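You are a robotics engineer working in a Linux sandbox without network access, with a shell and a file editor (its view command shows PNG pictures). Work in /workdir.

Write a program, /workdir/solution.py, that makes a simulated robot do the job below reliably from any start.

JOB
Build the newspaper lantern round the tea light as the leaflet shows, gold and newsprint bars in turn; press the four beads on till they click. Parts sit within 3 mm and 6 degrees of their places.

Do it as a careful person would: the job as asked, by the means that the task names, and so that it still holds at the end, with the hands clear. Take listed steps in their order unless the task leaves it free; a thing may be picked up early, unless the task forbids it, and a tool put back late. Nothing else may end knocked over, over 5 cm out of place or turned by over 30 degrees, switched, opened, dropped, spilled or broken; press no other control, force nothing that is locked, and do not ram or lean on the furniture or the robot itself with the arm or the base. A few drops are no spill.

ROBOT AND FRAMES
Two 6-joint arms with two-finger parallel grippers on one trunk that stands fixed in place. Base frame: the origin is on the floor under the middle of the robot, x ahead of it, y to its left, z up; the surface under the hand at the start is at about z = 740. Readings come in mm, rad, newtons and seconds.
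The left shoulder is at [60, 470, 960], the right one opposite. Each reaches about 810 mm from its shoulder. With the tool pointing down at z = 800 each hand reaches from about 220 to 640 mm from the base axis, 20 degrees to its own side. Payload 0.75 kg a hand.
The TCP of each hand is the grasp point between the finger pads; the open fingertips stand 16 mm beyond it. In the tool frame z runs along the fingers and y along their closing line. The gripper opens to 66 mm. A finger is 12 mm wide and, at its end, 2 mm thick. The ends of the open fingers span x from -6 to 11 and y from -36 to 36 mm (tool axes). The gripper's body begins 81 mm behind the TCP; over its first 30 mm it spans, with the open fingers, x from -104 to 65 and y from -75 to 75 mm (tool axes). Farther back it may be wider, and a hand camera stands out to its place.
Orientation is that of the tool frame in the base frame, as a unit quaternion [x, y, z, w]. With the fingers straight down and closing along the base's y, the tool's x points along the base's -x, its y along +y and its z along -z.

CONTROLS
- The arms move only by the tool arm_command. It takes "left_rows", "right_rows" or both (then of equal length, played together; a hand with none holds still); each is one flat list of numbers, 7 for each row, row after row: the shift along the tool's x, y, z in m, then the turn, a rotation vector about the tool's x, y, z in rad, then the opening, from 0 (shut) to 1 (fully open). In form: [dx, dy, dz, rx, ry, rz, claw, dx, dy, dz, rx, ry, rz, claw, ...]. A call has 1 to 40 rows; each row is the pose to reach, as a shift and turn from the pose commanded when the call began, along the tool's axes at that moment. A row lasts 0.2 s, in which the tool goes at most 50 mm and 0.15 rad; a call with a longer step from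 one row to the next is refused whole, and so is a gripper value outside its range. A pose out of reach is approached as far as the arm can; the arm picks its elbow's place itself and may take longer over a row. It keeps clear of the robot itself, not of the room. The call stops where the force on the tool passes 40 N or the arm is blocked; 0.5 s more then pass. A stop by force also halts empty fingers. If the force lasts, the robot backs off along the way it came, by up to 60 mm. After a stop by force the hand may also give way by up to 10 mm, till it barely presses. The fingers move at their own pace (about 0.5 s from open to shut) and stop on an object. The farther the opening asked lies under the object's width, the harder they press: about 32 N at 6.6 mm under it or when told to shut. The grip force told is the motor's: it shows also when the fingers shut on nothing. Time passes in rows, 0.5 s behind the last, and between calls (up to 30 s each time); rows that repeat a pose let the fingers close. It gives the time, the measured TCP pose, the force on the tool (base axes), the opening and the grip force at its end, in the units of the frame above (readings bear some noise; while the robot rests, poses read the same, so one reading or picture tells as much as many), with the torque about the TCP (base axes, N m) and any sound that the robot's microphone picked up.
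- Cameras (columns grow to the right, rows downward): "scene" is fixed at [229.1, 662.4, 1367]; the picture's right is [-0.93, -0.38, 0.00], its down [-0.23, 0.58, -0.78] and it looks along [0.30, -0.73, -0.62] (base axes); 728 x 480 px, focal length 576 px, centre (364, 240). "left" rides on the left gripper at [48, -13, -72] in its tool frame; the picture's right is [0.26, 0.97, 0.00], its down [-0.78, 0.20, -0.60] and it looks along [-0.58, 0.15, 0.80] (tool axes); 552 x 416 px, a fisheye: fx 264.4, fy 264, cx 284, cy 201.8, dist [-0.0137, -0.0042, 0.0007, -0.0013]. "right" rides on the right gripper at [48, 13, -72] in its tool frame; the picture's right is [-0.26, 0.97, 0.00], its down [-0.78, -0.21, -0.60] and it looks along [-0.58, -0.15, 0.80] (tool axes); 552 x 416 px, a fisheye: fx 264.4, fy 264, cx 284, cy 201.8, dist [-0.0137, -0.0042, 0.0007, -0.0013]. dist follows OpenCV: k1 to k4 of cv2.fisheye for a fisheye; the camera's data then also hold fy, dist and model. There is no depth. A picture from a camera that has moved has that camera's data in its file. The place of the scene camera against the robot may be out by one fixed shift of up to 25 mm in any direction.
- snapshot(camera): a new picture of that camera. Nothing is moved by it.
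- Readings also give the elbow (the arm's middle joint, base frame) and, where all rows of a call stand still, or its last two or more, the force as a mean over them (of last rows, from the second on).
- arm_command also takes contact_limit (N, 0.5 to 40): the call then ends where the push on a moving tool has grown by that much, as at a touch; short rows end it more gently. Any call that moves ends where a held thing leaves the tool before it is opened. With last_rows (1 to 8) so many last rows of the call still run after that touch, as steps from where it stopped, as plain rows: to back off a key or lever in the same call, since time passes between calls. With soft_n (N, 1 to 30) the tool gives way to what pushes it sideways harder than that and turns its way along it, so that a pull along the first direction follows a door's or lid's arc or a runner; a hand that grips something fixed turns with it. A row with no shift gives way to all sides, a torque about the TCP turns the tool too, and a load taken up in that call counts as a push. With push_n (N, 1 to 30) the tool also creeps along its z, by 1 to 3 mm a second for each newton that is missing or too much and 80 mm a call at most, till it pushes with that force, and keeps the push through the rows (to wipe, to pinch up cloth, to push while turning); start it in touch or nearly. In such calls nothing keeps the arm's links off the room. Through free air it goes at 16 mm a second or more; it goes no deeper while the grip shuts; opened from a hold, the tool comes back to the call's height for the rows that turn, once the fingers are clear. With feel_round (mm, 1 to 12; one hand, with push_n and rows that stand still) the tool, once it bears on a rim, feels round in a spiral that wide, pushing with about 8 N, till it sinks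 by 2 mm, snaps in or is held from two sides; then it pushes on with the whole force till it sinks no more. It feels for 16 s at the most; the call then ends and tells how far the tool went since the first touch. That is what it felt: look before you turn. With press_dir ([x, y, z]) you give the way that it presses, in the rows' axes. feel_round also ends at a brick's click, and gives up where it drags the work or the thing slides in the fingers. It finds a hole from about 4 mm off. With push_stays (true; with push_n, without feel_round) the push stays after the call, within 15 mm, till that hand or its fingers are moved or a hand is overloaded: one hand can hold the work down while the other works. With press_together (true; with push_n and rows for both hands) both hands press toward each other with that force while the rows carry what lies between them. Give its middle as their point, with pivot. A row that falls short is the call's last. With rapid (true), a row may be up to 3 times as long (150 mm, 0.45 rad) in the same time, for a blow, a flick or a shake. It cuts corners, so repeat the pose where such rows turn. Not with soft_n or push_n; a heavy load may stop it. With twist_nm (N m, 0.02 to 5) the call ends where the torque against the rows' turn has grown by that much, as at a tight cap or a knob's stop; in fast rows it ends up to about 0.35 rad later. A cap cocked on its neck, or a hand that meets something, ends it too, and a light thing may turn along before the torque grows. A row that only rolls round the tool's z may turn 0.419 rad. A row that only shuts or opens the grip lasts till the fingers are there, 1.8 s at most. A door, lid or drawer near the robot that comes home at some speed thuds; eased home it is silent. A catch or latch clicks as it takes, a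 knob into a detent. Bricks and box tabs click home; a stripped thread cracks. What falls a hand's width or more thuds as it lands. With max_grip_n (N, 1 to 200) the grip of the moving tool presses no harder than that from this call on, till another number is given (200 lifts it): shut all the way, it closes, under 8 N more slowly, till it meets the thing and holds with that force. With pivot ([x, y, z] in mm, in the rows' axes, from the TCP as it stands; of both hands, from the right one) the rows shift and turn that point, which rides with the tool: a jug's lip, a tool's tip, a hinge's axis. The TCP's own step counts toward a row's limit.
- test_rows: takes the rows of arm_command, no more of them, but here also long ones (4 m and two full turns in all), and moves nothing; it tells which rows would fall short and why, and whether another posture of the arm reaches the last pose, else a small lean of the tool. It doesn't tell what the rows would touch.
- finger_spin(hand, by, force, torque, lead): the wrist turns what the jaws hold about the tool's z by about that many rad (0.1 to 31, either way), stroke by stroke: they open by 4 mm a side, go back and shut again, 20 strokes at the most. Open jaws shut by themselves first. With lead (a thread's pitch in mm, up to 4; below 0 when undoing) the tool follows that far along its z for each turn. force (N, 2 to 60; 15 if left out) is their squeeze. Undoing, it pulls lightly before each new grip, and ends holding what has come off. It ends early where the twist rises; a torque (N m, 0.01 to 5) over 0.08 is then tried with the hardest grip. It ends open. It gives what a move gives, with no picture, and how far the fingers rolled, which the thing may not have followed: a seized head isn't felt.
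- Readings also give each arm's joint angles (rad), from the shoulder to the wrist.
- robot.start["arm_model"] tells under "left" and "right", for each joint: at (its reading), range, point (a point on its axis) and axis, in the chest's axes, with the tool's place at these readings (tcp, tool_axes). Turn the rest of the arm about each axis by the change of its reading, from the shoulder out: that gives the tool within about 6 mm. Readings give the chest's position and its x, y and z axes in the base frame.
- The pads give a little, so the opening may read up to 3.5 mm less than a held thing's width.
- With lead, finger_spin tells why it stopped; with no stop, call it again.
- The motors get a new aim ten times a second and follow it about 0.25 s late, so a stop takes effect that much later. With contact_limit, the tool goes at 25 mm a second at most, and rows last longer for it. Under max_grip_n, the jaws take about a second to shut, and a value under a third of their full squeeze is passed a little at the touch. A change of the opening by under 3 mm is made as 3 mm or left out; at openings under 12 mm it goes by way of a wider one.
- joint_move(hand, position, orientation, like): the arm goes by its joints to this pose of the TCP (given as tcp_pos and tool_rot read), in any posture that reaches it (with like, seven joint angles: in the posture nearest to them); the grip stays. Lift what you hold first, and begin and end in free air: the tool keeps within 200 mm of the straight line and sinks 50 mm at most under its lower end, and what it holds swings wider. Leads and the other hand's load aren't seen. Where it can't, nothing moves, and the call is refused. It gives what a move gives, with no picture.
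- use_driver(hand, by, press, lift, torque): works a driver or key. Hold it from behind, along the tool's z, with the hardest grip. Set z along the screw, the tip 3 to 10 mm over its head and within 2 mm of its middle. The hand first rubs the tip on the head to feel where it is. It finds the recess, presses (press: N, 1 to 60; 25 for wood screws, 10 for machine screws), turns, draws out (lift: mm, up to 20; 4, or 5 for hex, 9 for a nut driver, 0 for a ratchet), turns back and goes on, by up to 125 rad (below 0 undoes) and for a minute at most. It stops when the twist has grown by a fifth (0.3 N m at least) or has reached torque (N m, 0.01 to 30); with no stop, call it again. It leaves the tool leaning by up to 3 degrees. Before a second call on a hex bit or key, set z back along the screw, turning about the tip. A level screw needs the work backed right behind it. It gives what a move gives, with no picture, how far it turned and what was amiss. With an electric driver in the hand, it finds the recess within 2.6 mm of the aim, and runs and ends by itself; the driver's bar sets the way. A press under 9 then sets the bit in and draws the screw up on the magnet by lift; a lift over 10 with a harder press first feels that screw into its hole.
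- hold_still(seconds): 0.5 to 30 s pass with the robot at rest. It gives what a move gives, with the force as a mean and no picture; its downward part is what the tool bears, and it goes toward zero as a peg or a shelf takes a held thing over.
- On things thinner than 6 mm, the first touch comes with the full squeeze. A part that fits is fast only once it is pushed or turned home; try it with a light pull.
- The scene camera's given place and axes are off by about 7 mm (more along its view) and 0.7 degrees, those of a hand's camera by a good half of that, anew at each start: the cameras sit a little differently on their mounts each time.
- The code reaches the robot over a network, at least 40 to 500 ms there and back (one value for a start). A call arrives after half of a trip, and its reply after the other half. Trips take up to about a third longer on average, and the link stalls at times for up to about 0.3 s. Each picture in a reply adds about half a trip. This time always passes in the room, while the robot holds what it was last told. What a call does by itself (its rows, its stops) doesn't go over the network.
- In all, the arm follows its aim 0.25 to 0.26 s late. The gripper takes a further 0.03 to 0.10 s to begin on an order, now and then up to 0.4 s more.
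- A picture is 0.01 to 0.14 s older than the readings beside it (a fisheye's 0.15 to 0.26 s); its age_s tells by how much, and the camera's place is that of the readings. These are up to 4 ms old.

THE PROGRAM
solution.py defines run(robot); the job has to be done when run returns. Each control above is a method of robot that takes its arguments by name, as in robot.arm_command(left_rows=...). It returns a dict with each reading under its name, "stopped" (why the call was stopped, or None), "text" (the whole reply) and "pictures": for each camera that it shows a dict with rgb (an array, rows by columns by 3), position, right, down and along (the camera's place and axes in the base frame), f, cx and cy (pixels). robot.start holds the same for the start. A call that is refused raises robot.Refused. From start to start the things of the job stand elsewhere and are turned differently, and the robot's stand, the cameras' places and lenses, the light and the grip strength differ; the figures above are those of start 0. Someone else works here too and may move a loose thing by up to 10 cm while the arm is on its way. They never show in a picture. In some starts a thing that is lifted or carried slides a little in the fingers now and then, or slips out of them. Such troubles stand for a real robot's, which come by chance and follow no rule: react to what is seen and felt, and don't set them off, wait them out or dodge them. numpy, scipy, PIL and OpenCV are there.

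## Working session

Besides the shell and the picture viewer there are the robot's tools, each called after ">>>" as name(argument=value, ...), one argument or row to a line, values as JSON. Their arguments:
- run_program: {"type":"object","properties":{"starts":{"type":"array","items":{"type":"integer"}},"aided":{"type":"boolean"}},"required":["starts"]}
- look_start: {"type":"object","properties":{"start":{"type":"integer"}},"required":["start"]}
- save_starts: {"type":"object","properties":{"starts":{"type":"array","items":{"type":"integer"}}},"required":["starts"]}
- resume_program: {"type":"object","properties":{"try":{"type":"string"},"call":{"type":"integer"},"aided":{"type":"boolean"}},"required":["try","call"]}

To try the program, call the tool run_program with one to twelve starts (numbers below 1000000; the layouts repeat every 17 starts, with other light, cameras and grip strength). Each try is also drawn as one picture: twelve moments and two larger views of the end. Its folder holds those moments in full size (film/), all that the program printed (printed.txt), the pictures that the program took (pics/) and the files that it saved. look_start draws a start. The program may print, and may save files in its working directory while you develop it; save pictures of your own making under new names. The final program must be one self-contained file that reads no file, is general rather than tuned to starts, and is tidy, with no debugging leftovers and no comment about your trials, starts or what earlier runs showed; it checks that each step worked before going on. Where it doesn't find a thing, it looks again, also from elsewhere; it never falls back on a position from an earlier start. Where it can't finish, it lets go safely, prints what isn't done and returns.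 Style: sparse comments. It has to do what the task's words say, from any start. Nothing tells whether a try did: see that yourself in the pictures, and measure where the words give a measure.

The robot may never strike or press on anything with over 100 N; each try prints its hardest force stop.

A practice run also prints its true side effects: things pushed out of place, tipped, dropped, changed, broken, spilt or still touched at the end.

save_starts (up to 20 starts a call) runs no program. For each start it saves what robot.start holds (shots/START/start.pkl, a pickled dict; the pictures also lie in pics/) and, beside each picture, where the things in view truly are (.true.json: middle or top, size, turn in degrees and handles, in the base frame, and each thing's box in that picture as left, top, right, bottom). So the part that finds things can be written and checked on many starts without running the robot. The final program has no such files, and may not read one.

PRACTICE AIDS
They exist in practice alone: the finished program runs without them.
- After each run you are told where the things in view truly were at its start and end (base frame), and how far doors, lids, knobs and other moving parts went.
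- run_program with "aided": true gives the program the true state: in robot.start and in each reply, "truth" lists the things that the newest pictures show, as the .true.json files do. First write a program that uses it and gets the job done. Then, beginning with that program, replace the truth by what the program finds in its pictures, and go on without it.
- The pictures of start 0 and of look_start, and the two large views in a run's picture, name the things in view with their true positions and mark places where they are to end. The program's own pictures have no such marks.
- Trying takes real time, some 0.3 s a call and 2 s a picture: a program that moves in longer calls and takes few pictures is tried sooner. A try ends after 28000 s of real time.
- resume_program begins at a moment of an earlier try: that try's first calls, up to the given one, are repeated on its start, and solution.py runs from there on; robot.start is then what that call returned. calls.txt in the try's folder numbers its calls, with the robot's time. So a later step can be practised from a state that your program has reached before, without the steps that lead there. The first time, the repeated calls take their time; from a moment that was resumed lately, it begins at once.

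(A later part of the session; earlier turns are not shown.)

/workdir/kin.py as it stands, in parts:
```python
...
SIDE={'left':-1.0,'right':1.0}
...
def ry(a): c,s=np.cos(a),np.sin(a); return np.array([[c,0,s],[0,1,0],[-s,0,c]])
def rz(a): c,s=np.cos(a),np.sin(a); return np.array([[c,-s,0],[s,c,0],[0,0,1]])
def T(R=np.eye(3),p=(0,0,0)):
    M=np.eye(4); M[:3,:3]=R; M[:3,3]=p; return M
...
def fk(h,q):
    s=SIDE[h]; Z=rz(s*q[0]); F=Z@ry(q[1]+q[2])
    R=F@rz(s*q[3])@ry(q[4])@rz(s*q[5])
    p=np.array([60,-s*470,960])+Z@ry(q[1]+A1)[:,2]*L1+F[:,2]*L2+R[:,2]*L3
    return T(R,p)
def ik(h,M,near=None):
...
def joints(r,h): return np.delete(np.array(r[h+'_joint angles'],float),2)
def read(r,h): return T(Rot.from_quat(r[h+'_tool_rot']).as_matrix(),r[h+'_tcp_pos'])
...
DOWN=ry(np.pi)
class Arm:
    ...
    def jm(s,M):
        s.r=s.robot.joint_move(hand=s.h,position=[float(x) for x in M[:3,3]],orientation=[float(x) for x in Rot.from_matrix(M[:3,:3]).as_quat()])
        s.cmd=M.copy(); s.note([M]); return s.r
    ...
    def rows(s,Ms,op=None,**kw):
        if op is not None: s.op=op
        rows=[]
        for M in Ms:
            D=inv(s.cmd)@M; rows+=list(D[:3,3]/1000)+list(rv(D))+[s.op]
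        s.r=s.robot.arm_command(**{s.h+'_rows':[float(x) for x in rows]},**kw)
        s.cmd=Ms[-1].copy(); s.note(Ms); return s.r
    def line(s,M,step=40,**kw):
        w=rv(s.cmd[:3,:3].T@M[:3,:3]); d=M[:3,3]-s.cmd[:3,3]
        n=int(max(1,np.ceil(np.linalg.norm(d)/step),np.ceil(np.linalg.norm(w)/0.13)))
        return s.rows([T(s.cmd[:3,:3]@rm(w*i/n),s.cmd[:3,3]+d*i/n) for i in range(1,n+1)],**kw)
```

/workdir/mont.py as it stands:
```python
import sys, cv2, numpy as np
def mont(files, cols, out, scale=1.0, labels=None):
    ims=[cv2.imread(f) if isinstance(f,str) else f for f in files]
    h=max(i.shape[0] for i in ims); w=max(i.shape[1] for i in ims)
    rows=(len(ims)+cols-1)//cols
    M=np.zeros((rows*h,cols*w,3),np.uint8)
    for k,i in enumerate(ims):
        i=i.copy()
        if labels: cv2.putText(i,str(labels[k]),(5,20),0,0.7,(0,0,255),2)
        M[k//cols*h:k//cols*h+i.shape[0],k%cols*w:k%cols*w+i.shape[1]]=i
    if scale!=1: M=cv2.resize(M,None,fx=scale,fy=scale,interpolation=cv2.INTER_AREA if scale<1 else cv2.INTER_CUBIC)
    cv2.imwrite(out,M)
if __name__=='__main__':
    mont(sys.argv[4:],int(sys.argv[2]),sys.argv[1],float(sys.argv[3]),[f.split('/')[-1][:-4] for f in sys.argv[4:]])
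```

```bash
cd /workdir
python3 -c "
from mont import *
mont([f'shots/{i}/pics/000_{\"left\" if i%2 else \"right\"}.png' for i in range(1,17)],4,'v/a.png',0.75,list(range(1,17)))
import json
for i in range(17):
    d=json.load(open(f'shots/{i}/pics/000_left.json')); e=json.load(open(f'shots/{i}/pics/000_right.json')); print(i,d['f'],d['fy'],d['cx'],d['cy'],d['dist'],e['f'],e['cx'],cv2.imread(f'shots/{i}/pics/000_left.png').shape)
"
```

```text
0 264.4 264.0 284.0 201.8 [-0.0137, -0.0042, 0.0007, -0.0013] 264.4 284.0 (416, 552, 3)
1 264.4 264.0 284.0 201.8 [-0.0137, -0.0042, 0.0007, -0.0013] 264.4 284.0 (416, 552, 3)
2 264.4 264.0 284.0 201.8 [-0.0137, -0.0042, 0.0007, -0.0013] 264.4 284.0 (416, 552, 3)
3 264.4 264.0 284.0 201.8 [-0.0137, -0.0042, 0.0007, -0.0013] 264.4 284.0 (416, 552, 3)
4 264.4 264.0 284.0 201.8 [-0.0137, -0.0042, 0.0007, -0.0013] 264.4 284.0 (416, 552, 3)
5 264.4 264.0 284.0 201.8 [-0.0137, -0.0042, 0.0007, -0.0013] 264.4 284.0 (416, 552, 3)
6 264.4 264.0 284.0 201.8 [-0.0137, -0.0042, 0.0007, -0.0013] 264.4 284.0 (416, 552, 3)
7 264.4 264.0 284.0 201.8 [-0.0137, -0.0042, 0.0007, -0.0013] 264.4 284.0 (416, 552, 3)
8 264.4 264.0 284.0 201.8 [-0.0137, -0.0042, 0.0007, -0.0013] 264.4 284.0 (416, 552, 3)
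9 264.4 264.0 284.0 201.8 [-0.0137, -0.0042, 0.0007, -0.0013] 264.4 284.0 (416, 552, 3)
10 264.4 264.0 284.0 201.8 [-0.0137, -0.0042, 0.0007, -0.0013] 264.4 284.0 (416, 552, 3)
11 264.4 264.0 284.0 201.8 [-0.0137, -0.0042, 0.0007, -0.0013] 264.4 284.0 (416, 552, 3)
12 264.4 264.0 284.0 201.8 [-0.0137, -0.0042, 0.0007, -0.0013] 264.4 284.0 (416, 552, 3)
13 264.4 264.0 284.0 201.8 [-0.0137, -0.0042, 0.0007, -0.0013] 264.4 284.0 (416, 552, 3)
14 264.4 264.0 284.0 201.8 [-0.0137, -0.0042, 0.0007, -0.0013] 264.4 284.0 (416, 552, 3)
15 264.4 264.0 284.0 201.8 [-0.0137, -0.0042, 0.0007, -0.0013] 264.4 284.0 (416, 552, 3)
16 264.4 264.0 284.0 201.8 [-0.0137, -0.0042, 0.0007, -0.0013] 264.4 284.0 (416, 552, 3)
```

View /workdir/v/a.png

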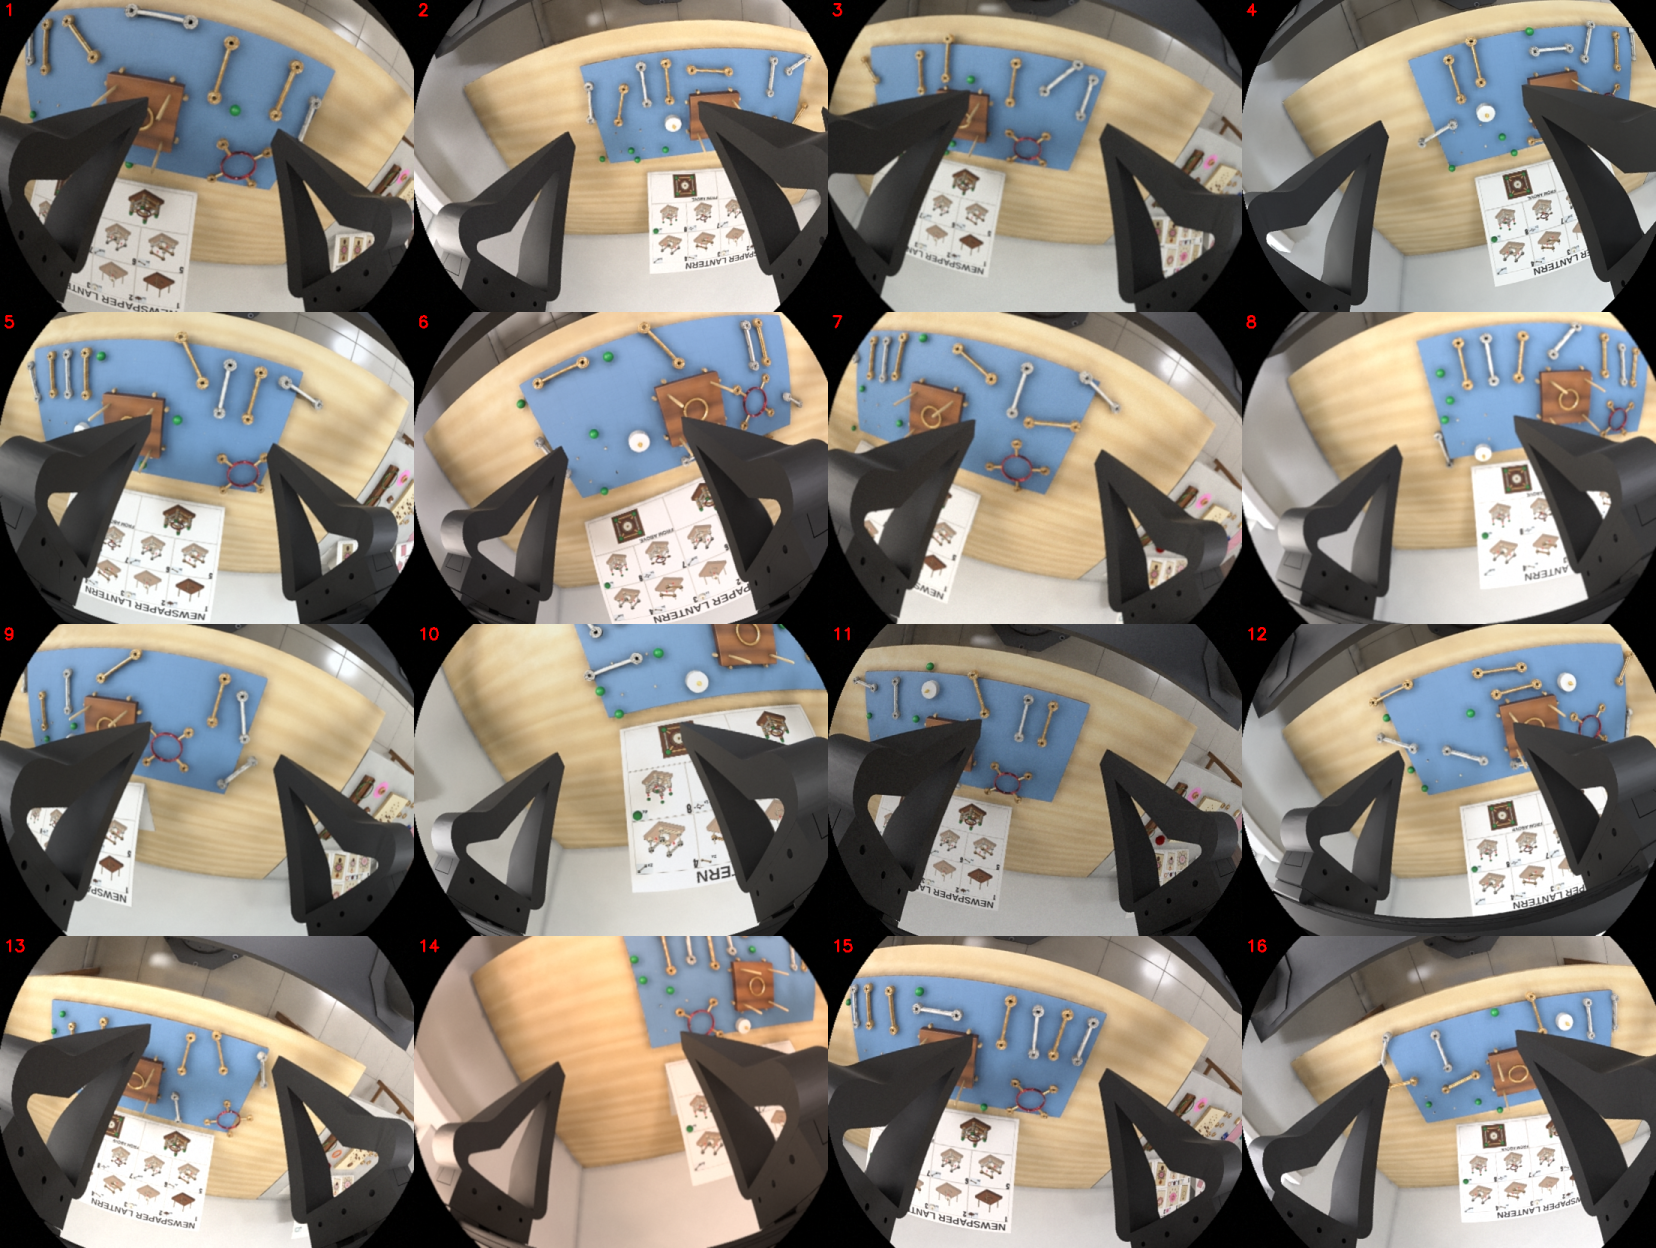

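```bash
cd /workdir; df -h . | tail -1; cat > solution.py <<'E'
import sys,pickle; sys.path.insert(0,'/workdir')
from kin import *
BODY=np.array([[x,y,z] for x,ys,zs in [(0,(-36,36),(16,)),(-27,(-55,55),(-53,)),(30,(-55,55),(-53,)),(20,(-76,76),(-81,)),(-20,(-76,76),(-81,)),(65,(-20,20),(-76,-97)),(-120,(-21,21),(-95,-138))] for y in ys for z in zs],float)
def run(robot):
    tr=robot.start['truth']; F=np.array([t['centre'] for t in tr if t['name']=='lantern foot'][0])
    rng=np.random.default_rng(int(F[0]+F[1]+robot.start['left_tcp_pos'][0]))
    A={h:Arm(robot,h) for h in SIDE}; out=[]
    def snap(a,tag):
        p=robot.snapshot(camera=a.h)['pictures'][a.h]
        out.append(dict(h=a.h,tag=tag,M=read(a.r,a.h),q=joints(a.r,a.h),qc=ik(a.h,a.cmd),w=a.r[a.h+'_width'],cam={k:v for k,v in p.items() if k!='rgb'}))
    def jmove(a,M):
        q0=ik(a.h,a.cmd); q1=ik(a.h,M); n=int(np.ceil(max(np.abs(q1-q0)*[15,15,15,12,12,12])))+1
        Ms=[fk(a.h,q0+(q1-q0)*i/n) for i in range(1,n+1)]
        for k in range(0,n,40): a.rows(Ms[k:k+40])
    park={h:T(DOWN,[300,-SIDE[h]*400,1000]) for h in SIDE}
    for h in SIDE: A[h].jm(park[h])
    for h,a in A.items():
        s=-SIDE[h]
        a.line(T(DOWN,[F[0]-90,F[1]+s*170,930]))
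        for op in [1,0.6,0.3,0]:
            a.rows([a.cmd]*4,op); snap(a,'open')
        a.rows([a.cmd]*4,1.0)
        k=0
        while k<14:
            p=F*[1,1,0]+[rng.uniform(-130,50),s*rng.uniform(-40,200),rng.uniform(865,930)]
            az=np.arctan2(p[1]-s*470,p[0]-60)+rng.uniform(-0.8,0.8)
            M=T(rz(az)@ry(-rng.uniform(0,0.7))@DOWN@rz(np.pi*(rng.random()<0.4)+rng.uniform(-0.3,0.3)),p)
            q=ik(h,M)
            if q is None or q[2]<0.45 or abs(q[5])>3.0 or q[4]<0.3: continue
            B=BODY@M[:3,:3].T+p
            if B[:,2].min()<852 or (B[:,0]-F[0]-135-(B[:,2]-740)*0.72).max()>0: continue
            up=T(M[:3,:3],[p[0],p[1],975])
            if ik(h,up) is None: continue
            a.line(T(a.cmd[:3,:3],[*a.cmd[:2,3],975])); jmove(a,up); a.line(T(M[:3,:3],p+[0,0,10])); a.line(M,step=3); a.rows([M]*2); snap(a,'pose'); k+=1
            if k%5==0:
                for j in range(6):
                    for sg in (1,-1):
                        pass
                for sg in (1,-1):
                    d=sg*np.array([0.03,-0.0,-0.0,0.06,0.06,0.06]); a.rows([fk(h,q+d*i/4) for i in (1,2,3,4,4,3,2,1,0,0,0)]); snap(a,'back%d'%sg)
                a.rows([T(M[:3,:3],p+[0,0,z]) for z in (5,10,15,20,22,22,22)]); snap(a,'up')
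        a.line(T(a.cmd[:3,:3],[*a.cmd[:2,3],975])); jmove(a,park[h])
    pickle.dump((tr,out),open('data.pkl','wb'))
E
```

```text
/dev/vda        252G  1.5G   80G   2% /
```

>>> run_program(
  starts=[0,14,11],
  aided=true,
)

```text
start 0: the program ran to its end; ended at 409 s after 221 calls; force stops 0; side effects: none; picture: runs/007_start0/film.png
truly, at the start (base frame, mm): battery tea light middle [367.0, 43.0, 770.0], turned -70.0 degrees; gold bar middle [474.0, 137.0, 759.0], turned 159.0 degrees; gold bar middle [420.0, -28.0, 759.0], turned 85.0 degrees; newsprint bar middle [573.0, 123.0, 759.0], turned 114.0 degrees; newsprint bar middle [413.0, -165.0, 759.0], turned 0.0 degrees; gold bar middle [413.0, 195.0, 759.0], turned 0.0 degrees; gold bar middle [413.0, -115.0, 759.0], turned 0.0 degrees; newsprint bar middle [416.0, 274.0, 757.0], turned 139.0 degrees; newsprint bar middle [413.0, -265.0, 759.0], turned 0.0 degrees; bangle crown middle [541.0, 243.0, 756.0], turned -94.0 degrees; top bead middle [564.0, -287.0, 760.0], turned 38.0 degrees; top bead middle [351.0, -33.0, 760.0], turned 141.0 degrees; top bead middle [621.0, -203.0, 760.0], turned -69.0 degrees; top bead middle [616.0, -151.0, 760.0], turned -47.0 degrees; lantern foot middle [508.0, -10.0, 797.0], turned -90.0 degrees; blue work board middle [488.0, -10.0, 751.0], turned -90.0 degrees
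truly, at the end (base frame, mm): battery tea light middle [367.0, 43.0, 770.0], turned -70.0 degrees; gold bar middle [474.0, 137.0, 759.0], turned 159.0 degrees; gold bar middle [420.0, -28.0, 759.0], turned 85.0 degrees; newsprint bar middle [573.0, 123.0, 759.0], turned 114.0 degrees; newsprint bar middle [413.0, -165.0, 759.0], turned 0.0 degrees; gold bar middle [413.0, 195.0, 759.0], turned 0.0 degrees; gold bar middle [413.0, -115.0, 759.0], turned 0.0 degrees; newsprint bar middle [416.0, 274.0, 757.0], turned 139.0 degrees; newsprint bar middle [413.0, -265.0, 759.0], turned 0.0 degrees; bangle crown middle [541.0, 243.0, 756.0], turned -94.0 degrees; top bead middle [564.0, -287.0, 760.0], turned 38.0 degrees; top bead middle [351.0, -33.0, 760.0], turned 141.0 degrees; top bead middle [621.0, -203.0, 760.0], turned -69.0 degrees; top bead middle [616.0, -151.0, 760.0], turned -47.0 degrees

start 14: the program ran to its end; ended at 344 s after 221 calls; force stops 0; side effects: none; picture: runs/007_start14/film.png
truly, at the start (base frame, mm): battery tea light middle [560.0, -98.0, 770.0], turned 133.0 degrees; gold bar middle [322.0, -31.0, 759.0], turned 100.0 degrees; gold bar middle [363.0, -265.0, 759.0], turned 0.0 degrees; newsprint bar middle [363.0, 95.0, 759.0], turned 0.0 degrees; newsprint bar middle [331.0, -116.0, 759.0], turned -178.0 degrees; gold bar middle [363.0, 145.0, 759.0], turned 0.0 degrees; gold bar middle [363.0, -165.0, 759.0], turned 0.0 degrees; newsprint bar middle [375.0, 230.0, 756.0], turned 95.0 degrees; newsprint bar middle [346.0, -214.0, 759.0], turned 176.0 degrees; bangle crown middle [538.0, -213.0, 756.0], turned 98.0 degrees; top bead middle [448.0, -274.0, 760.0], turned 1.0 degrees; top bead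 middle [368.0, -54.0, 760.0], turned -62.0 degrees; top bead middle [415.0, -325.0, 760.0], turned -83.0 degrees; top bead middle [368.0, -332.0, 760.0], turned 73.0 degrees; lantern foot middle [458.0, -60.0, 797.0], turned -90.0 degrees; blue work board middle [438.0, -60.0, 751.0], turned -90.0 degrees
truly, at the end (base frame, mm): battery tea light middle [560.0, -98.0, 770.0], turned 133.0 degrees; gold bar middle [322.0, -31.0, 759.0], turned 100.0 degrees; gold bar middle [363.0, -265.0, 759.0], turned 0.0 degrees; newsprint bar middle [363.0, 95.0, 759.0], turned 0.0 degrees; newsprint bar middle [331.0, -116.0, 759.0], turned -178.0 degrees; gold bar middle [363.0, 145.0, 759.0], turned 0.0 degrees; gold bar middle [363.0, -165.0, 759.0], turned 0.0 degrees; newsprint bar middle [375.0, 230.0, 756.0], turned 95.0 degrees; newsprint bar middle [346.0, -214.0, 759.0], turned 176.0 degrees; bangle crown middle [538.0, -213.0, 756.0], turned 98.0 degrees; top bead middle [448.0, -274.0, 760.0], turned 1.0 degrees; top bead middle [368.0, -54.0, 760.0], turned -62.0 degrees; top bead middle [415.0, -325.0, 760.0], turned -83.0 degrees; top bead middle [368.0, -332.0, 760.0], turned 73.0 degrees; lantern foot middle [458.0, -60.0, 797.0], turned -90.0 degrees; blue work board middle [438.0, -60.0, 751.0], turned -90.0 degrees

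start 11: the program ran to its end; ended at 364 s after 222 calls; force stops 0; side effects: none; picture: runs/007_start11/film.png
truly, at the start (base frame, mm): battery tea light middle [334.0, -115.0, 770.0], turned -108.0 degrees; gold bar middle [330.0, -4.0, 759.0], turned 26.0 degrees; gold bar middle [579.0, -355.0, 756.0], turned 101.0 degrees; newsprint bar middle [363.0, 95.0, 759.0], turned 0.0 degrees; newsprint bar middle [363.0, -215.0, 759.0], turned 0.0 degrees; gold bar middle [363.0, 145.0, 759.0], turned 0.0 degrees; gold bar middle [513.0, -161.0, 759.0], turned -173.0 degrees; newsprint bar middle [562.0, -77.0, 759.0], turned -113.0 degrees; newsprint bar middle [330.0, -334.0, 758.0], turned 76.0 degrees; bangle crown middle [540.0, 92.0, 756.0], turned 174.0 degrees; top bead middle [615.0, -240.0, 748.0], turned 168.0 degrees; top bead middle [418.0, -320.0, 760.0], turned 130.0 degrees; top bead middle [286.0, -129.0, 748.0], turned -110.0 degrees; top bead middle [409.0, -153.0, 760.0], turned 86.0 degrees; lantern foot middle [458.0, -60.0, 797.0], turned -90.0 degrees; blue work board middle [438.0, -60.0, 751.0], turned -90.0 degrees
truly, at the end (base frame, mm): battery tea light middle [334.0, -115.0, 770.0], turned -108.0 degrees; gold bar middle [330.0, -4.0, 759.0], turned 26.0 degrees; gold bar middle [579.0, -355.0, 756.0], turned 101.0 degrees; newsprint bar middle [363.0, 95.0, 759.0], turned 0.0 degrees; newsprint bar middle [363.0, -215.0, 759.0], turned 0.0 degrees; gold bar middle [363.0, 145.0, 759.0], turned 0.0 degrees; gold bar middle [513.0, -161.0, 759.0], turned -173.0 degrees; newsprint bar middle [562.0, -77.0, 759.0], turned -113.0 degrees; newsprint bar middle [330.0, -334.0, 758.0], turned 76.0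 degrees; bangle crown middle [540.0, 92.0, 756.0], turned 174.0 degrees; top bead middle [615.0, -240.0, 748.0], turned 168.0 degrees; top bead middle [418.0, -320.0, 760.0], turned 130.0 degrees; top bead middle [286.0, -129.0, 748.0], turned -110.0 degrees; top bead middle [409.0, -153.0, 760.0], turned 86.0 degrees; lantern foot middle [458.0, -60.0, 797.0], turned -90.0 degrees; blue work board middle [438.0, -60.0, 751.0], turned -90.0 degrees
```

```bash
cd /workdir; ls runs; for d in runs/00[789]*; do ls $d/pics/*.png | wc -l; done
```

```text
002_start1
003_start0
004_start0
005_start0
006_start0
007_start0
007_start11
007_start14
51
51
51
```

```bash
cd /workdir; cat > dev.py <<'E'
import pickle,glob,cv2,numpy as np
from mont import mont
np.set_printoptions(precision=2,suppress=True,linewidth=200)
def load(run):
    tr,out=pickle.load(open(f'runs/{run}/data.pkl','rb'))
    fs=[f for f in sorted(glob.glob(f'runs/{run}/pics/*.png')) if not f.split('/')[-1].startswith('000')]
    for o,f in zip(out,fs):
        assert o['h'] in f
        o['cam']['rgb']=cv2.imread(f)[...,::-1].copy(); o['file']=f
    return tr,out
E
python3 - <<'E'
from dev import *
tr,D=load('007_start0')
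ims=[]
for o in D:
    if o['tag']=='open' and o['h']=='right':
        print(o['w']); im=o['cam']['rgb'][100:330,150:440,::-1]; im=(255*(im/255.)**0.5).astype('u1')
        ims.append(cv2.resize(im,None,fx=2.5,fy=2.5,interpolation=cv2.INTER_CUBIC))
mont(ims,2,'v/a.png')
E
```

```text
65.9
40.1
19.9
0.0
```

View /workdir/v/a.png

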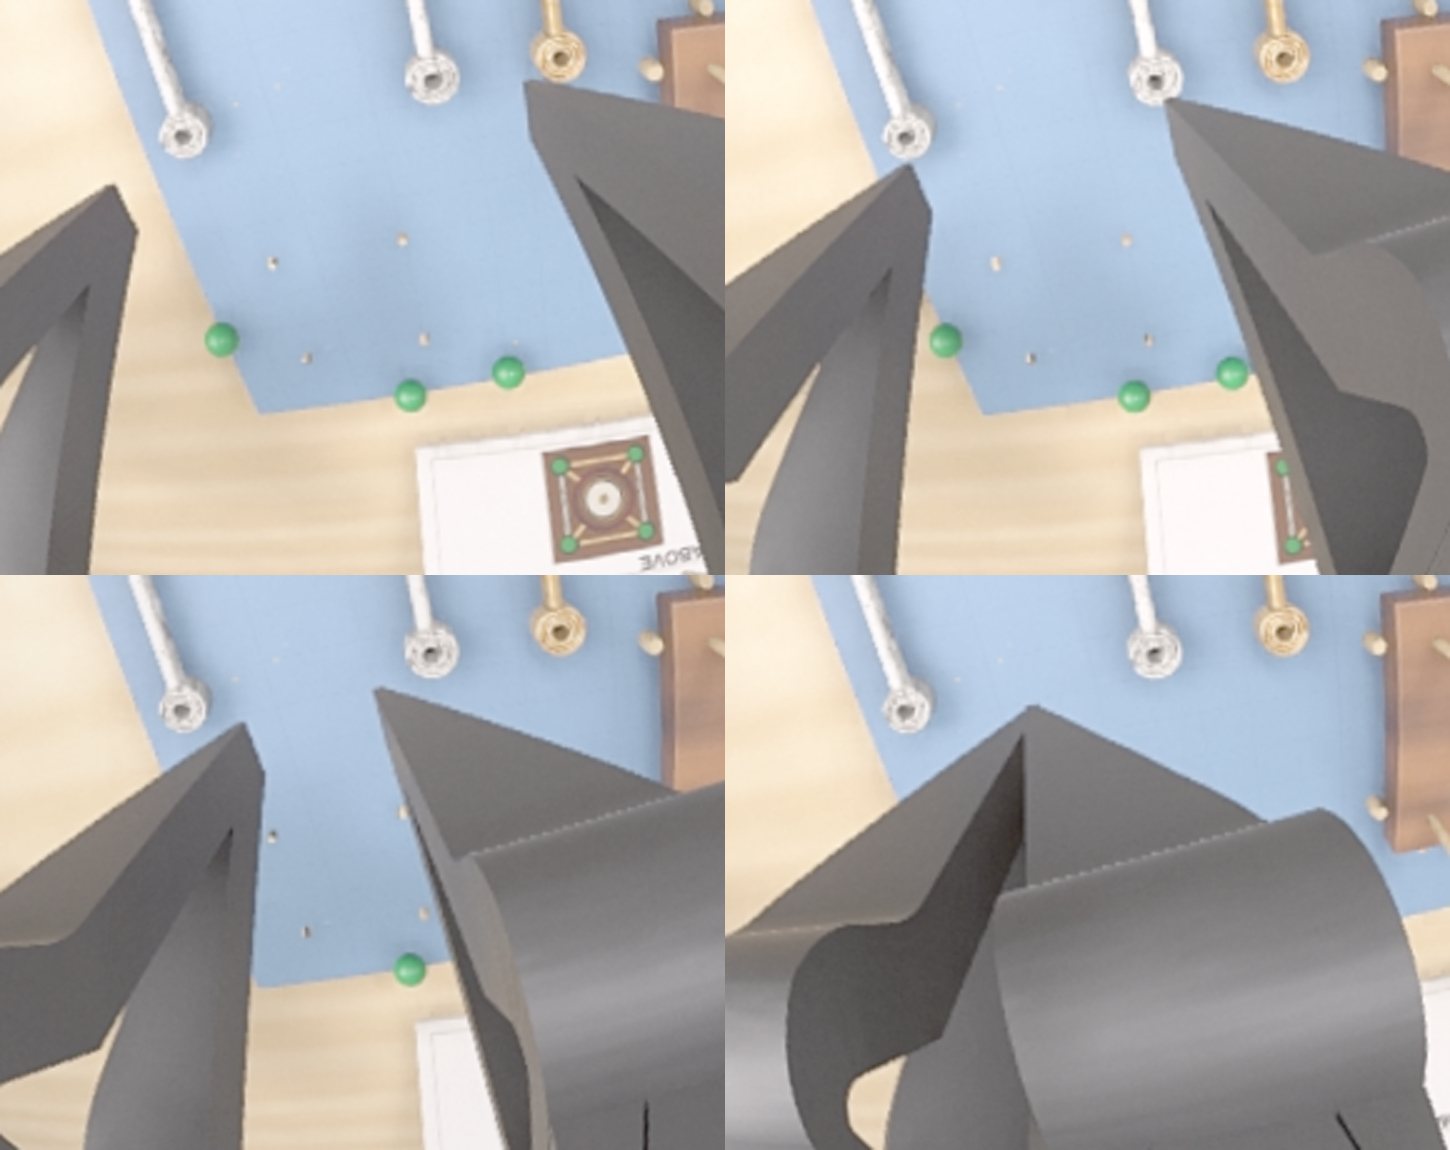

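```bash
cd /workdir; mkdir -p src; cat > src/a_base.py <<'E'
"""Builds the newspaper lantern: tea light, four layers of bars, crown, four beads.

The hand cameras do all the seeing: outlines of solid models are fitted to their pictures, which
tells where the parts are and how far each arm truly is from its readings. Units are mm and rad.
"""
import cv2
import numpy as np
from scipy.ndimage import gaussian_filter1d
from scipy.spatial import ConvexHull
from scipy.spatial.transform import Rotation

TAU = 2 * np.pi
UP = np.array([0.0, 0.0, 1.0])


# ---------------------------------------------------------------- rigid motions

def rot(vector):
    return Rotation.from_rotvec(vector).as_matrix()


def rotvec(matrix):
    return Rotation.from_matrix(matrix[:3, :3]).as_rotvec()


def rx(a):
    c, s = np.cos(a), np.sin(a)
    return np.array([[1, 0, 0], [0, c, -s], [0, s, c]])


def ry(a):
    c, s = np.cos(a), np.sin(a)
    return np.array([[c, 0, s], [0, 1, 0], [-s, 0, c]])


def rz(a):
    c, s = np.cos(a), np.sin(a)
    return np.array([[c, -s, 0], [s, c, 0], [0, 0, 1]])


def pose(turn=None, place=(0, 0, 0)):
    m = np.eye(4)
    if turn is not None:
        m[:3, :3] = turn
    m[:3, 3] = place
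    return m


def shift(x=0.0, y=0.0, z=0.0):
    return pose(None, (x, y, z))


def inv(m):
    return pose(m[:3, :3].T, -m[:3, :3].T @ m[:3, 3])


def carry(m, points):
    return np.asarray(points, float) @ m[:3, :3].T + m[:3, 3]


def twist(m):
    return np.r_[m[:3, 3], rotvec(m)]


def untwist(t):
    return pose(rot(t[3:]), t[:3])


def unit(v):
    v = np.asarray(v, float)
    return v / np.maximum(np.linalg.norm(v, axis=-1, keepdims=True), 1e-12)


def swing(a, b):
    """The least turn that takes direction a to direction b."""
    axis = np.cross(a, b)
    if np.linalg.norm(axis) < 1e-9:
        axis = np.cross(a, np.roll(a, 1) + [0.3, 0, 0])
    return rot(unit(axis) * np.arccos(np.clip(np.dot(unit(a), unit(b)), -1, 1)))


def yaw_of(m):
    return np.arctan2(m[1, 0], m[0, 0])


def wrap(angle, period=TAU):
    return (angle + period / 2) % period - period / 2
E
cat > src/b_solids.py <<'E'


# ---------------------------------------------------------------- solids

class Cylinder:
    def __init__(self, start, end, radius, stuff, rims=True):
        start, end = np.array(start, float), np.array(end, float)
        self.centre, self.axis = (start + end) / 2, unit(end - start)
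        self.half, self.radius = np.linalg.norm(end - start) / 2, radius
        self.stuff, self.rims = stuff, rims
        self.bound = np.hypot(self.half, radius)

    def hit(self, origin, rays):
        o = origin - self.centre
        oz, dz = o @ self.axis, rays @ self.axis
        dz = np.where(np.abs(dz) < 1e-9, 1e-9, dz)
        a = np.maximum(1 - dz * dz, 1e-12)
        b = rays @ o - oz * dz
        disc = b * b - a * (o @ o - oz * oz - self.radius ** 2)
        root = np.sqrt(np.maximum(disc, 0))
        t0, t1 = (-self.half - oz) / dz, (self.half - oz) / dz
        near = np.maximum((-b - root) / a, np.minimum(t0, t1))
        far = np.minimum((-b + root) / a, np.maximum(t0, t1))
        return np.where((disc > 0) & (near < far) & (near > 0), near, np.inf)

    def outline(self, eye, step):
        o = eye - self.centre
        height = o @ self.axis
        flat = o - height * self.axis
        away = np.linalg.norm(flat)
        e1 = unit(flat) if away > 1e-6 else swing(UP, self.axis)[:, 0]
        e2 = np.cross(self.axis, e1)
        cos = min(self.radius / max(away, 1e-6), 1.0)
        points, tangents = [np.zeros((0, 3))], [np.zeros((0, 3))]
        if cos < 1:
            count = max(1, int(2 * self.half * away / np.linalg.norm(o) / step))
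            along = ((np.arange(count) + 0.5) / count * 2 - 1)[:, None] * self.half * self.axis
            for sign in (-1, 1):
                points.append(along + self.radius * (cos * e1 + sign * np.sqrt(1 - cos * cos) * e2))
                tangents.append(np.tile(self.axis, (count, 1)))
        if self.rims:
            count = max(8, int(TAU * self.radius / step))
            angles = (np.arange(count)[:, None] + 0.5) * TAU / count
            for sign in (-1, 1):
                a = angles[(np.cos(angles[:, 0]) > cos) != (sign * height > self.half)]
                points.append(self.radius * (np.cos(a) * e1 + np.sin(a) * e2) + sign * self.half * self.axis)
                tangents.append(np.cos(a) * e2 - np.sin(a) * e1)
        return np.vstack(points) + self.centre, np.vstack(tangents)


class Ball:
    def __init__(self, centre, radius, stuff):
        self.centre, self.bound, self.stuff = np.array(centre, float), radius, stuff

    def hit(self, origin, rays):
        o = origin - self.centre
        b = rays @ o
        disc = b * b - o @ o + self.bound ** 2
        near = -b - np.sqrt(np.maximum(disc, 0))
        return np.where((disc > 0) & (near > 0), near, np.inf)

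    def outline(self, eye, step):
        e1, e2, toward = swing(UP, eye - self.centre).T
        sin = min(self.bound / np.linalg.norm(eye - self.centre), 0.99)
        count = max(12, int(TAU * self.bound / step))
        a = np.arange(count)[:, None] * TAU / count
        rim = np.sqrt(1 - sin * sin) * (np.cos(a) * e1 + np.sin(a) * e2) + sin * toward
        return self.centre + self.bound * rim, np.cos(a) * e2 - np.sin(a) * e1


class Hull:
    def __init__(self, corners, stuff):
        corners = np.array(corners, float)
        hull = ConvexHull(corners)
        self.centre, self.stuff, self.planes = corners.mean(0), stuff, hull.equations
        self.bound = np.linalg.norm(corners - self.centre, axis=1).max()
        self.edges = [(i, j, corners[np.delete(face, k)])
                      for i, face in enumerate(hull.simplices)
                      for k, j in enumerate(hull.neighbors[i]) if i < j]

    def hit(self, origin, rays):
        slope = rays @ self.planes[:, :3].T
        slope = np.where(np.abs(slope) < 1e-9, 1e-9, slope)
        t = -(self.planes[:, :3] @ origin + self.planes[:, 3]) / slope
        near, far = np.where(slope < 0, t, -np.inf).max(1), np.where(slope > 0, t, np.inf).min(1)
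        return np.where((near < far) & (near > 0), near, np.inf)

    def outline(self, eye, step):
        front = self.planes[:, :3] @ eye + self.planes[:, 3] > 0
        points, tangents = [np.zeros((0, 3))], [np.zeros((0, 3))]
        for i, j, (a, b) in self.edges:
            if front[i] != front[j]:
                count = int(np.linalg.norm(np.cross(b - a, unit((a + b) / 2 - eye))) / step)
                points.append(a + (np.arange(count)[:, None] + 0.5) / max(count, 1) * (b - a))
                tangents.append(np.tile(unit(b - a), (count, 1)))
        return np.vstack(points), np.vstack(tangents)


def box(xs, ys, zs, stuff):
    return Hull([(x, y, z) for x in xs for y in ys for z in zs], stuff)


def hoop(radius, thickness, z, stuff, count=20):
    a = np.arange(count + 1) * TAU / count
    p = np.c_[radius * np.cos(a), radius * np.sin(a), np.full(count + 1, z)]
    return [Cylinder(p[i], p[i + 1], thickness / 2, stuff, rims=False) for i in range(count)]


def cast(bodies, origin, rays):
    """Depth, stuff and body index of what each ray meets first. A body is (solids, pose)."""
    depth = np.full(len(rays), np.inf)
    stuff, which = np.full(len(rays), UNKNOWN), np.full(len(rays), -1)
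    for index, (solids, place) in enumerate(bodies):
        o, d = carry(inv(place), origin), rays @ place[:3, :3]
        for solid in solids:
            to = solid.centre - o
            near = np.flatnonzero(to @ to - np.maximum(d @ to, 0) ** 2 < solid.bound ** 2)
            if len(near):
                t = solid.hit(o, d[near])
                first = t < depth[near]
                near = near[first]
                depth[near], stuff[near], which[near] = t[first], solid.stuff, index
    return depth, stuff, which
E
cat > src/c_models.py <<'E'


# ---------------------------------------------------------------- the things

BLUE, TABLE, BROWN, DOWEL, GOLD, NEWS, RED, GREEN, WHITE, BLACK, UNKNOWN = range(11)
# Looks of each stuff against the blue board: log(R/G), log(B/G), log(G).
LOOKS = np.array([(0, 0, 0), (0.46, -0.66, 0.33), (0.82, -0.72, -0.35), (0.5, -0.68, 0.1),
                  (0.55, -0.85, 0.05), (0.32, -0.32, 0.2), (1.5, -0.15, -1.2), (-0.7, -0.9, -0.1),
                  (0.33, -0.32, 0.5), (0.33, -0.32, -1.0), (0.4, -0.4, 0.3)])

BOARD_THICK = 12.0
FOOT_HALF, FOOT_TOP = 60.0, 16.0
SPAN, POST_RADIUS, POST_TOP = 42.0, 2.5, 91.0
EYE_RADIUS, BAR_HEIGHT, BAR_WIDTH = 10.0, 14.0, 7.0
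POSTS = np.array([(x, y) for x in (-SPAN, SPAN) for y in (-SPAN, SPAN)])

# The site frame lies on the board's top under the middle of the foot, x along the board's short side.
TABLE_TOP = [box((-400, 500), (-700, 700), (-40, -BOARD_THICK), TABLE)]
BOARD = [box((-160, 120), (-280, 280), (-0.5, 0), BLUE)]
FOOT = ([box((-FOOT_HALF, FOOT_HALF), (-FOOT_HALF, FOOT_HALF), (0, FOOT_TOP), BROWN)]
        + [Cylinder((x, y, FOOT_TOP), (x, y, POST_TOP - 4), POST_RADIUS, DOWEL, rims=False) for x, y in POSTS])
E
cat > src/d_view.py <<'E'


# ---------------------------------------------------------------- pictures

class View:
    """A fisheye picture with the camera's pose in the site frame."""

    def __init__(self, picture, camera):
        self.camera = camera
        self.focal = np.array([picture['f'], picture.get('fy', picture['f'])], float)
        self.centre = np.array([picture['cx'], picture['cy']], float)
        self.dist = np.array(picture['dist'], float)
        self.rgb = np.asarray(picture['rgb'], np.float32)
        logs = np.log(cv2.GaussianBlur(self.rgb, (0, 0), 0.6) + 4)
        self.looks = np.dstack([logs[..., 0] - logs[..., 1], logs[..., 2] - logs[..., 1], logs[..., 1]])

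    def pixels(self, rays):
        d = rays @ self.camera[:3, :3]
        r = np.maximum(np.hypot(d[..., 0], d[..., 1]), 1e-9)
        angle = np.arctan2(r, d[..., 2])
        bent = angle * np.polyval(np.r_[self.dist[::-1], 1], np.minimum(angle, 1.4) ** 2)
        return self.centre + self.focal * d[..., :2] * (bent / r)[..., None]

    def project(self, points):
        return self.pixels(np.asarray(points, float) - self.camera[:3, 3])

    def shows(self, pixels, margin=2):
        size = np.array(self.rgb.shape[1::-1])
        return (np.all((pixels > margin) & (pixels < size - 1 - margin), -1)
                & (np.linalg.norm(pixels - self.centre, axis=-1) < 0.98 * self.focal[0] - margin))

    @staticmethod
    def sample(image, pixels):
        grid = np.ascontiguousarray(pixels, np.float32)
        return cv2.remap(image, grid, None, cv2.INTER_LINEAR, borderMode=cv2.BORDER_REPLICATE)


class Edges:
    """The outline points of a body that a view should show, and how well each offset across them fits."""

    CHROMA = np.array([1.0, 1.0, 0.35])
    STEP = 0.5

    def __init__(self, view, solids, place, others, reach, spacing=5.0):
        eye, focal = view.camera[:3, 3], view.focal[0]
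        local = carry(inv(place), eye)
        points, outs, inner = [], [], []
        for solid in solids:
            step = min(np.linalg.norm(solid.centre - local), 300) * spacing / focal
            p, tangent = solid.outline(local, step)
            out = unit(np.cross(p - local, tangent))
            points.append(p)
            outs.append(out * np.sign(np.sum(out * (p - solid.centre), 1))[:, None])
            inner.append(np.full(len(p), solid.stuff))
        points, outs, inner = carry(place, np.vstack(points)), np.vstack(outs) @ place[:3, :3].T, np.hstack(inner)
        keep = view.shows(view.project(points), 4)
        points, outs, inner = points[keep], outs[keep], inner[keep]
        far, rays = np.linalg.norm(points - eye, axis=1), unit(points - eye)
        sides = np.cross(rays, outs)
        probes = [(1, 0), (3, 0), (-1.5, 0), (1.5, 2.5), (1.5, -2.5)]
        probes = unit(np.vstack([rays + (a * outs + b * sides) / focal for a, b in probes]))
        depth, stuff, which = (a.reshape(5, -1) for a in cast([(solids, place)] + others, eye, probes))
        outer = stuff[0]
        contrast = (LOOKS[outer] - LOOKS[inner]) * self.CHROMA
        keep = (np.all((depth[[0, 1, 3, 4]] > far - 1) | (stuff[[0, 1, 3, 4]] == TABLE), 0) & (stuff[1] == outer)
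                & (which[2] == 0) & (stuff[2] == inner) & (np.linalg.norm(contrast, axis=1) > 0.17))
        self.points, self.outs, self.inner, self.outer = points[keep], outs[keep], inner[keep], outer[keep]
        self.scale, contrast = focal / far[keep], contrast[keep]
        self.offsets = np.arange(-reach - 4, reach + 4.1, self.STEP)
        self.score = np.zeros((keep.sum(), len(self.offsets)))
        if not keep.any():
            return
        lines = rays[keep, None] + outs[keep, None] * self.offsets[:, None] / focal
        grids = [view.pixels(lines + k * sides[keep, None] / focal) for k in (-1.3, 0, 1.3)]
        looks = sum(view.sample(view.looks, grid) for grid in grids) / 3 * self.CHROMA
        size = np.linalg.norm(contrast, axis=1)[:, None]
        slope = gaussian_filter1d(np.einsum('nsc,nc->ns', looks, contrast), 2, 1, order=1) / size ** 2
        self.score = np.clip(slope * 7.5, 0, 1.3) * view.shows(grids[1])
        self.sharp = np.linalg.norm(gaussian_filter1d(sum(view.sample(view.rgb, g) for g in grids), 1.6, 1, order=1), axis=2)
        self.trust = np.minimum(size[:, 0] / 0.6, 1) ** 2

    def peaks(self, expected, width):
        """The best edge near each expected offset, and its strength."""
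        rows = np.arange(len(self.score))
        top = np.zeros_like(self.score)
        top[:, 1:-1] = self.score[:, 1:-1] * ((self.score[:, 1:-1] >= self.score[:, :-2])
                                              & (self.score[:, 1:-1] >= self.score[:, 2:]))
        k = np.argmax(np.minimum(top, 0.8) * np.exp(-0.5 * ((self.offsets - expected[:, None]) / (2 * width)) ** 2), 1)
        strength = np.minimum(top[rows, k], 0.8) / 0.8
        near = np.exp(-0.5 * ((np.arange(len(self.offsets)) - k[:, None]) / 4.0) ** 2)
        k = np.clip(np.argmax(self.sharp * near * (self.score > 0.1), 1), 1, len(self.offsets) - 2)
        a, b, c = (self.sharp[rows, k + i] for i in (-1, 0, 1))
        fine = np.clip((a - c) / np.minimum(2 * (a - 2 * b + c), -1e-6), -1, 1)
        return self.offsets[k] + self.STEP * fine, strength


class Fit:
    """A body's pose fitted to views, starting from a guess with the given spreads along and about its own axes."""

    def __init__(self, views, solids, guess, spread, reaches=(10, 4), prior=None):
        prior = guess if prior is None else prior
        stiffness = np.diag(1 / np.square(spread))
        self.place, self.cover, self.count, self.spread = guess, 0.0, 0, np.diag(np.square(spread))
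        for reach in reaches:
            self.edges = [Edges(view, solids, self.place, others, reach) for view, others in views]
            edges = [e for e in self.edges if len(e.points)]
            if not edges:
                self.cover, self.count = 0.0, 0
                return
            back = inv(self.place)
            points = carry(back, np.vstack([e.points for e in edges]))
            outs = np.vstack([e.outs for e in edges]) @ self.place[:3, :3]
            slopes = np.c_[outs, np.cross(points, outs)] * np.hstack([e.scale for e in edges])[:, None]
            trust = np.hstack([e.trust for e in edges])
            cuts = np.cumsum([len(e.points) for e in edges])[:-1]
            pull, move = twist(back @ prior), np.zeros(6)
            for width in np.geomspace(reach * 0.6, max(0.7, reach / 8), 7):
                expected = slopes @ move
                found, strength = np.hstack([e.peaks(x, width) for e, x in zip(edges, np.split(expected, cuts))])
                weight = trust * strength ** 2 / (1 + ((found - expected) / width) ** 2) ** 2 / (1 + width ** 2)
                normal = slopes.T @ (slopes * weight[:, None]) + stiffness
                move = np.linalg.solve(normal, slopes.T @ (weight * found) + stiffness @ pull)
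            self.place = self.place @ untwist(move)
            self.misses = found - slopes @ move
            self.good = (np.abs(self.misses) < 1.5) & (strength > 0.4)
            self.count, self.spread = int(self.good.sum()), np.linalg.inv(normal)
            self.cover = float(trust @ self.good / trust.sum())
E
cat > build.py <<'E'
import glob
src=''.join(open(f).read() for f in sorted(glob.glob('/workdir/src/*.py')))
open('/workdir/lib.py','w').write(src)
E
python3 build.py
cat >> dev.py <<'E'
from lib import *
def campose(c): return pose(np.c_[c['right'],c['down'],c['along']],c['position'])
def draw(view,bodies=None,fits=(),scale=2):
    im=cv2.resize(view.rgb[...,::-1].astype('u1'),None,fx=scale,fy=scale,interpolation=cv2.INTER_CUBIC)
    def dots(P,col):
        for (x,y),c in zip((view.project(P)+0.5)*scale-0.5,col):
            if abs(x)<5000 and abs(y)<5000: cv2.circle(im,(int(round(x)),int(round(y))),1,c,-1)
    for solids,place in bodies or []:
        loc=carry(inv(place),view.camera[:3,3])
        for s in solids:
            p,_=s.outline(loc,min(np.linalg.norm(s.centre-loc),300)/70); dots(carry(place,p),[(255,0,255)]*len(p))
    for f in fits:
        if f.count: dots(f.edges[0].points,[(0,255,0) if g else (0,0,255) for g in f.good])
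    return im
E
cat > t1.py <<'E'
from dev import *
import time
FING=[box((-30,30),(-80,80),(-60,16),BLACK)]
def fingers(w): return [Hull([(x,s*(w/2+y),z) for z,xs,ys in [(20,(-10,10),(-3,5)),(-50,(-33,36),(-3,26))] for x in xs for y in ys],BLACK) for s in (-1,1)]+[box((-30,30),(-80,80),(-90,-50),BLACK)]
tr,D=load('007_start0')
F=np.array([t['centre'] for t in tr if t['name']=='lantern foot'][0]); S=shift(F[0],F[1],752)
ims=[]
for o in D:
    if o['tag']!='pose': continue
    v=View(o['cam'],inv(S)@campose(o['cam'])); tool=inv(S)@o['M']
    t=time.time()
    f=Fit([(v,[(fingers(o['w']),tool),(TABLE_TOP,pose())])],BOARD+FOOT,pose(),[20,20,20,.1,.1,.1],reaches=(40,20,8,4,4))
    print(o['h'],twist(f.place)[:3],np.degrees(twist(f.place)[3:]),f.count,round(f.cover,2),round(time.time()-t,2))
    ims.append(draw(v,fits=[f],scale=1.4))
mont(ims[:2]+ims[-2:],2,'v/a.png')
E
python3 t1.py
```

```text
left [-1.45 -8.47  0.76] [-2.36  1.6   1.  ] 193 0.93 0.06
left [-6.48 -6.04  7.85] [-2.85  1.19  1.66] 80 0.81 0.04
left [3.94 2.26 6.66] [-1.95  1.54  3.22] 120 0.93 0.04
left [3.8  0.74 8.61] [-1.96  1.7   2.95] 122 0.84 0.05
left [  3.24 -11.34   9.43] [-3.    0.61  1.72] 103 0.82 0.04
left [-6.02  0.26  1.25] [-2.33  1.72  1.63] 257 0.91 0.07
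left [ 3.32 -9.1  10.06] [-2.82  0.72  2.4 ] 79 0.8 0.03
left [7.35 0.63 6.16] [-2.26  1.21  2.48] 140 0.83 0.05
left [8.33 3.65 5.55] [-2.    0.96  2.84] 71 0.88 0.03
left [ 9.16 -1.82  8.02] [-2.16  1.19  2.59] 73 0.96 0.04
left [  2.8  -12.38   5.22] [-1.13  1.85  1.55] 46 0.73 0.03
left [-5.08 -4.    7.21] [-2.69  1.18  1.61] 71 0.86 0.04
left [8.45 8.44 5.83] [-1.76  1.34  3.28] 101 0.91 0.05
left [4.23 3.39 1.89] [-1.86  1.24  2.3 ] 181 0.84 0.06
right [5.35 9.28 5.28] [ 1.44 -1.88 -0.71] 147 0.91 0.05
right [ 2.37 12.42  8.03] [ 1.28 -3.38 -0.59] 74 0.77 0.03
right [13.43 -3.27  0.26] [-0.93 -1.75 -2.13] 94 0.85 0.04
right [ 4.57  6.13 -1.47] [ 0.52 -2.87 -0.62] 71 0.87 0.04
right [11.01 10.49 -0.1 ] [ 0.7  -2.44 -1.3 ] 60 0.92 0.04
right [ 4.28 14.92  3.92] [ 1.58 -2.92 -0.56] 180 0.91 0.06
right [8.96 6.76 3.12] [ 1.27 -3.06 -1.01] 88 0.93 0.04
right [-1.76 15.92  8.73] [ 1.69 -2.39  0.26] 94 0.88 0.04
right [ 3.73 14.08  5.25] [ 1.58 -3.32 -0.83] 117 0.81 0.04
right [9.78 4.36 3.06] [ 0.24 -3.33 -0.93] 54 0.87 0.03
right [ 6.95  7.89 -0.26] [ 0.51 -3.2  -1.42] 75 0.76 0.04
right [6.7  3.73 5.4 ] [ 0.97 -2.57 -1.91] 115 0.86 0.04
right [-1.5  14.83  7.87] [ 2.46 -1.13  0.33] 210 0.94 0.06
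right [-3.57 16.56  5.54] [ 2.41 -2.06 -0.38] 194 0.9 0.06
```

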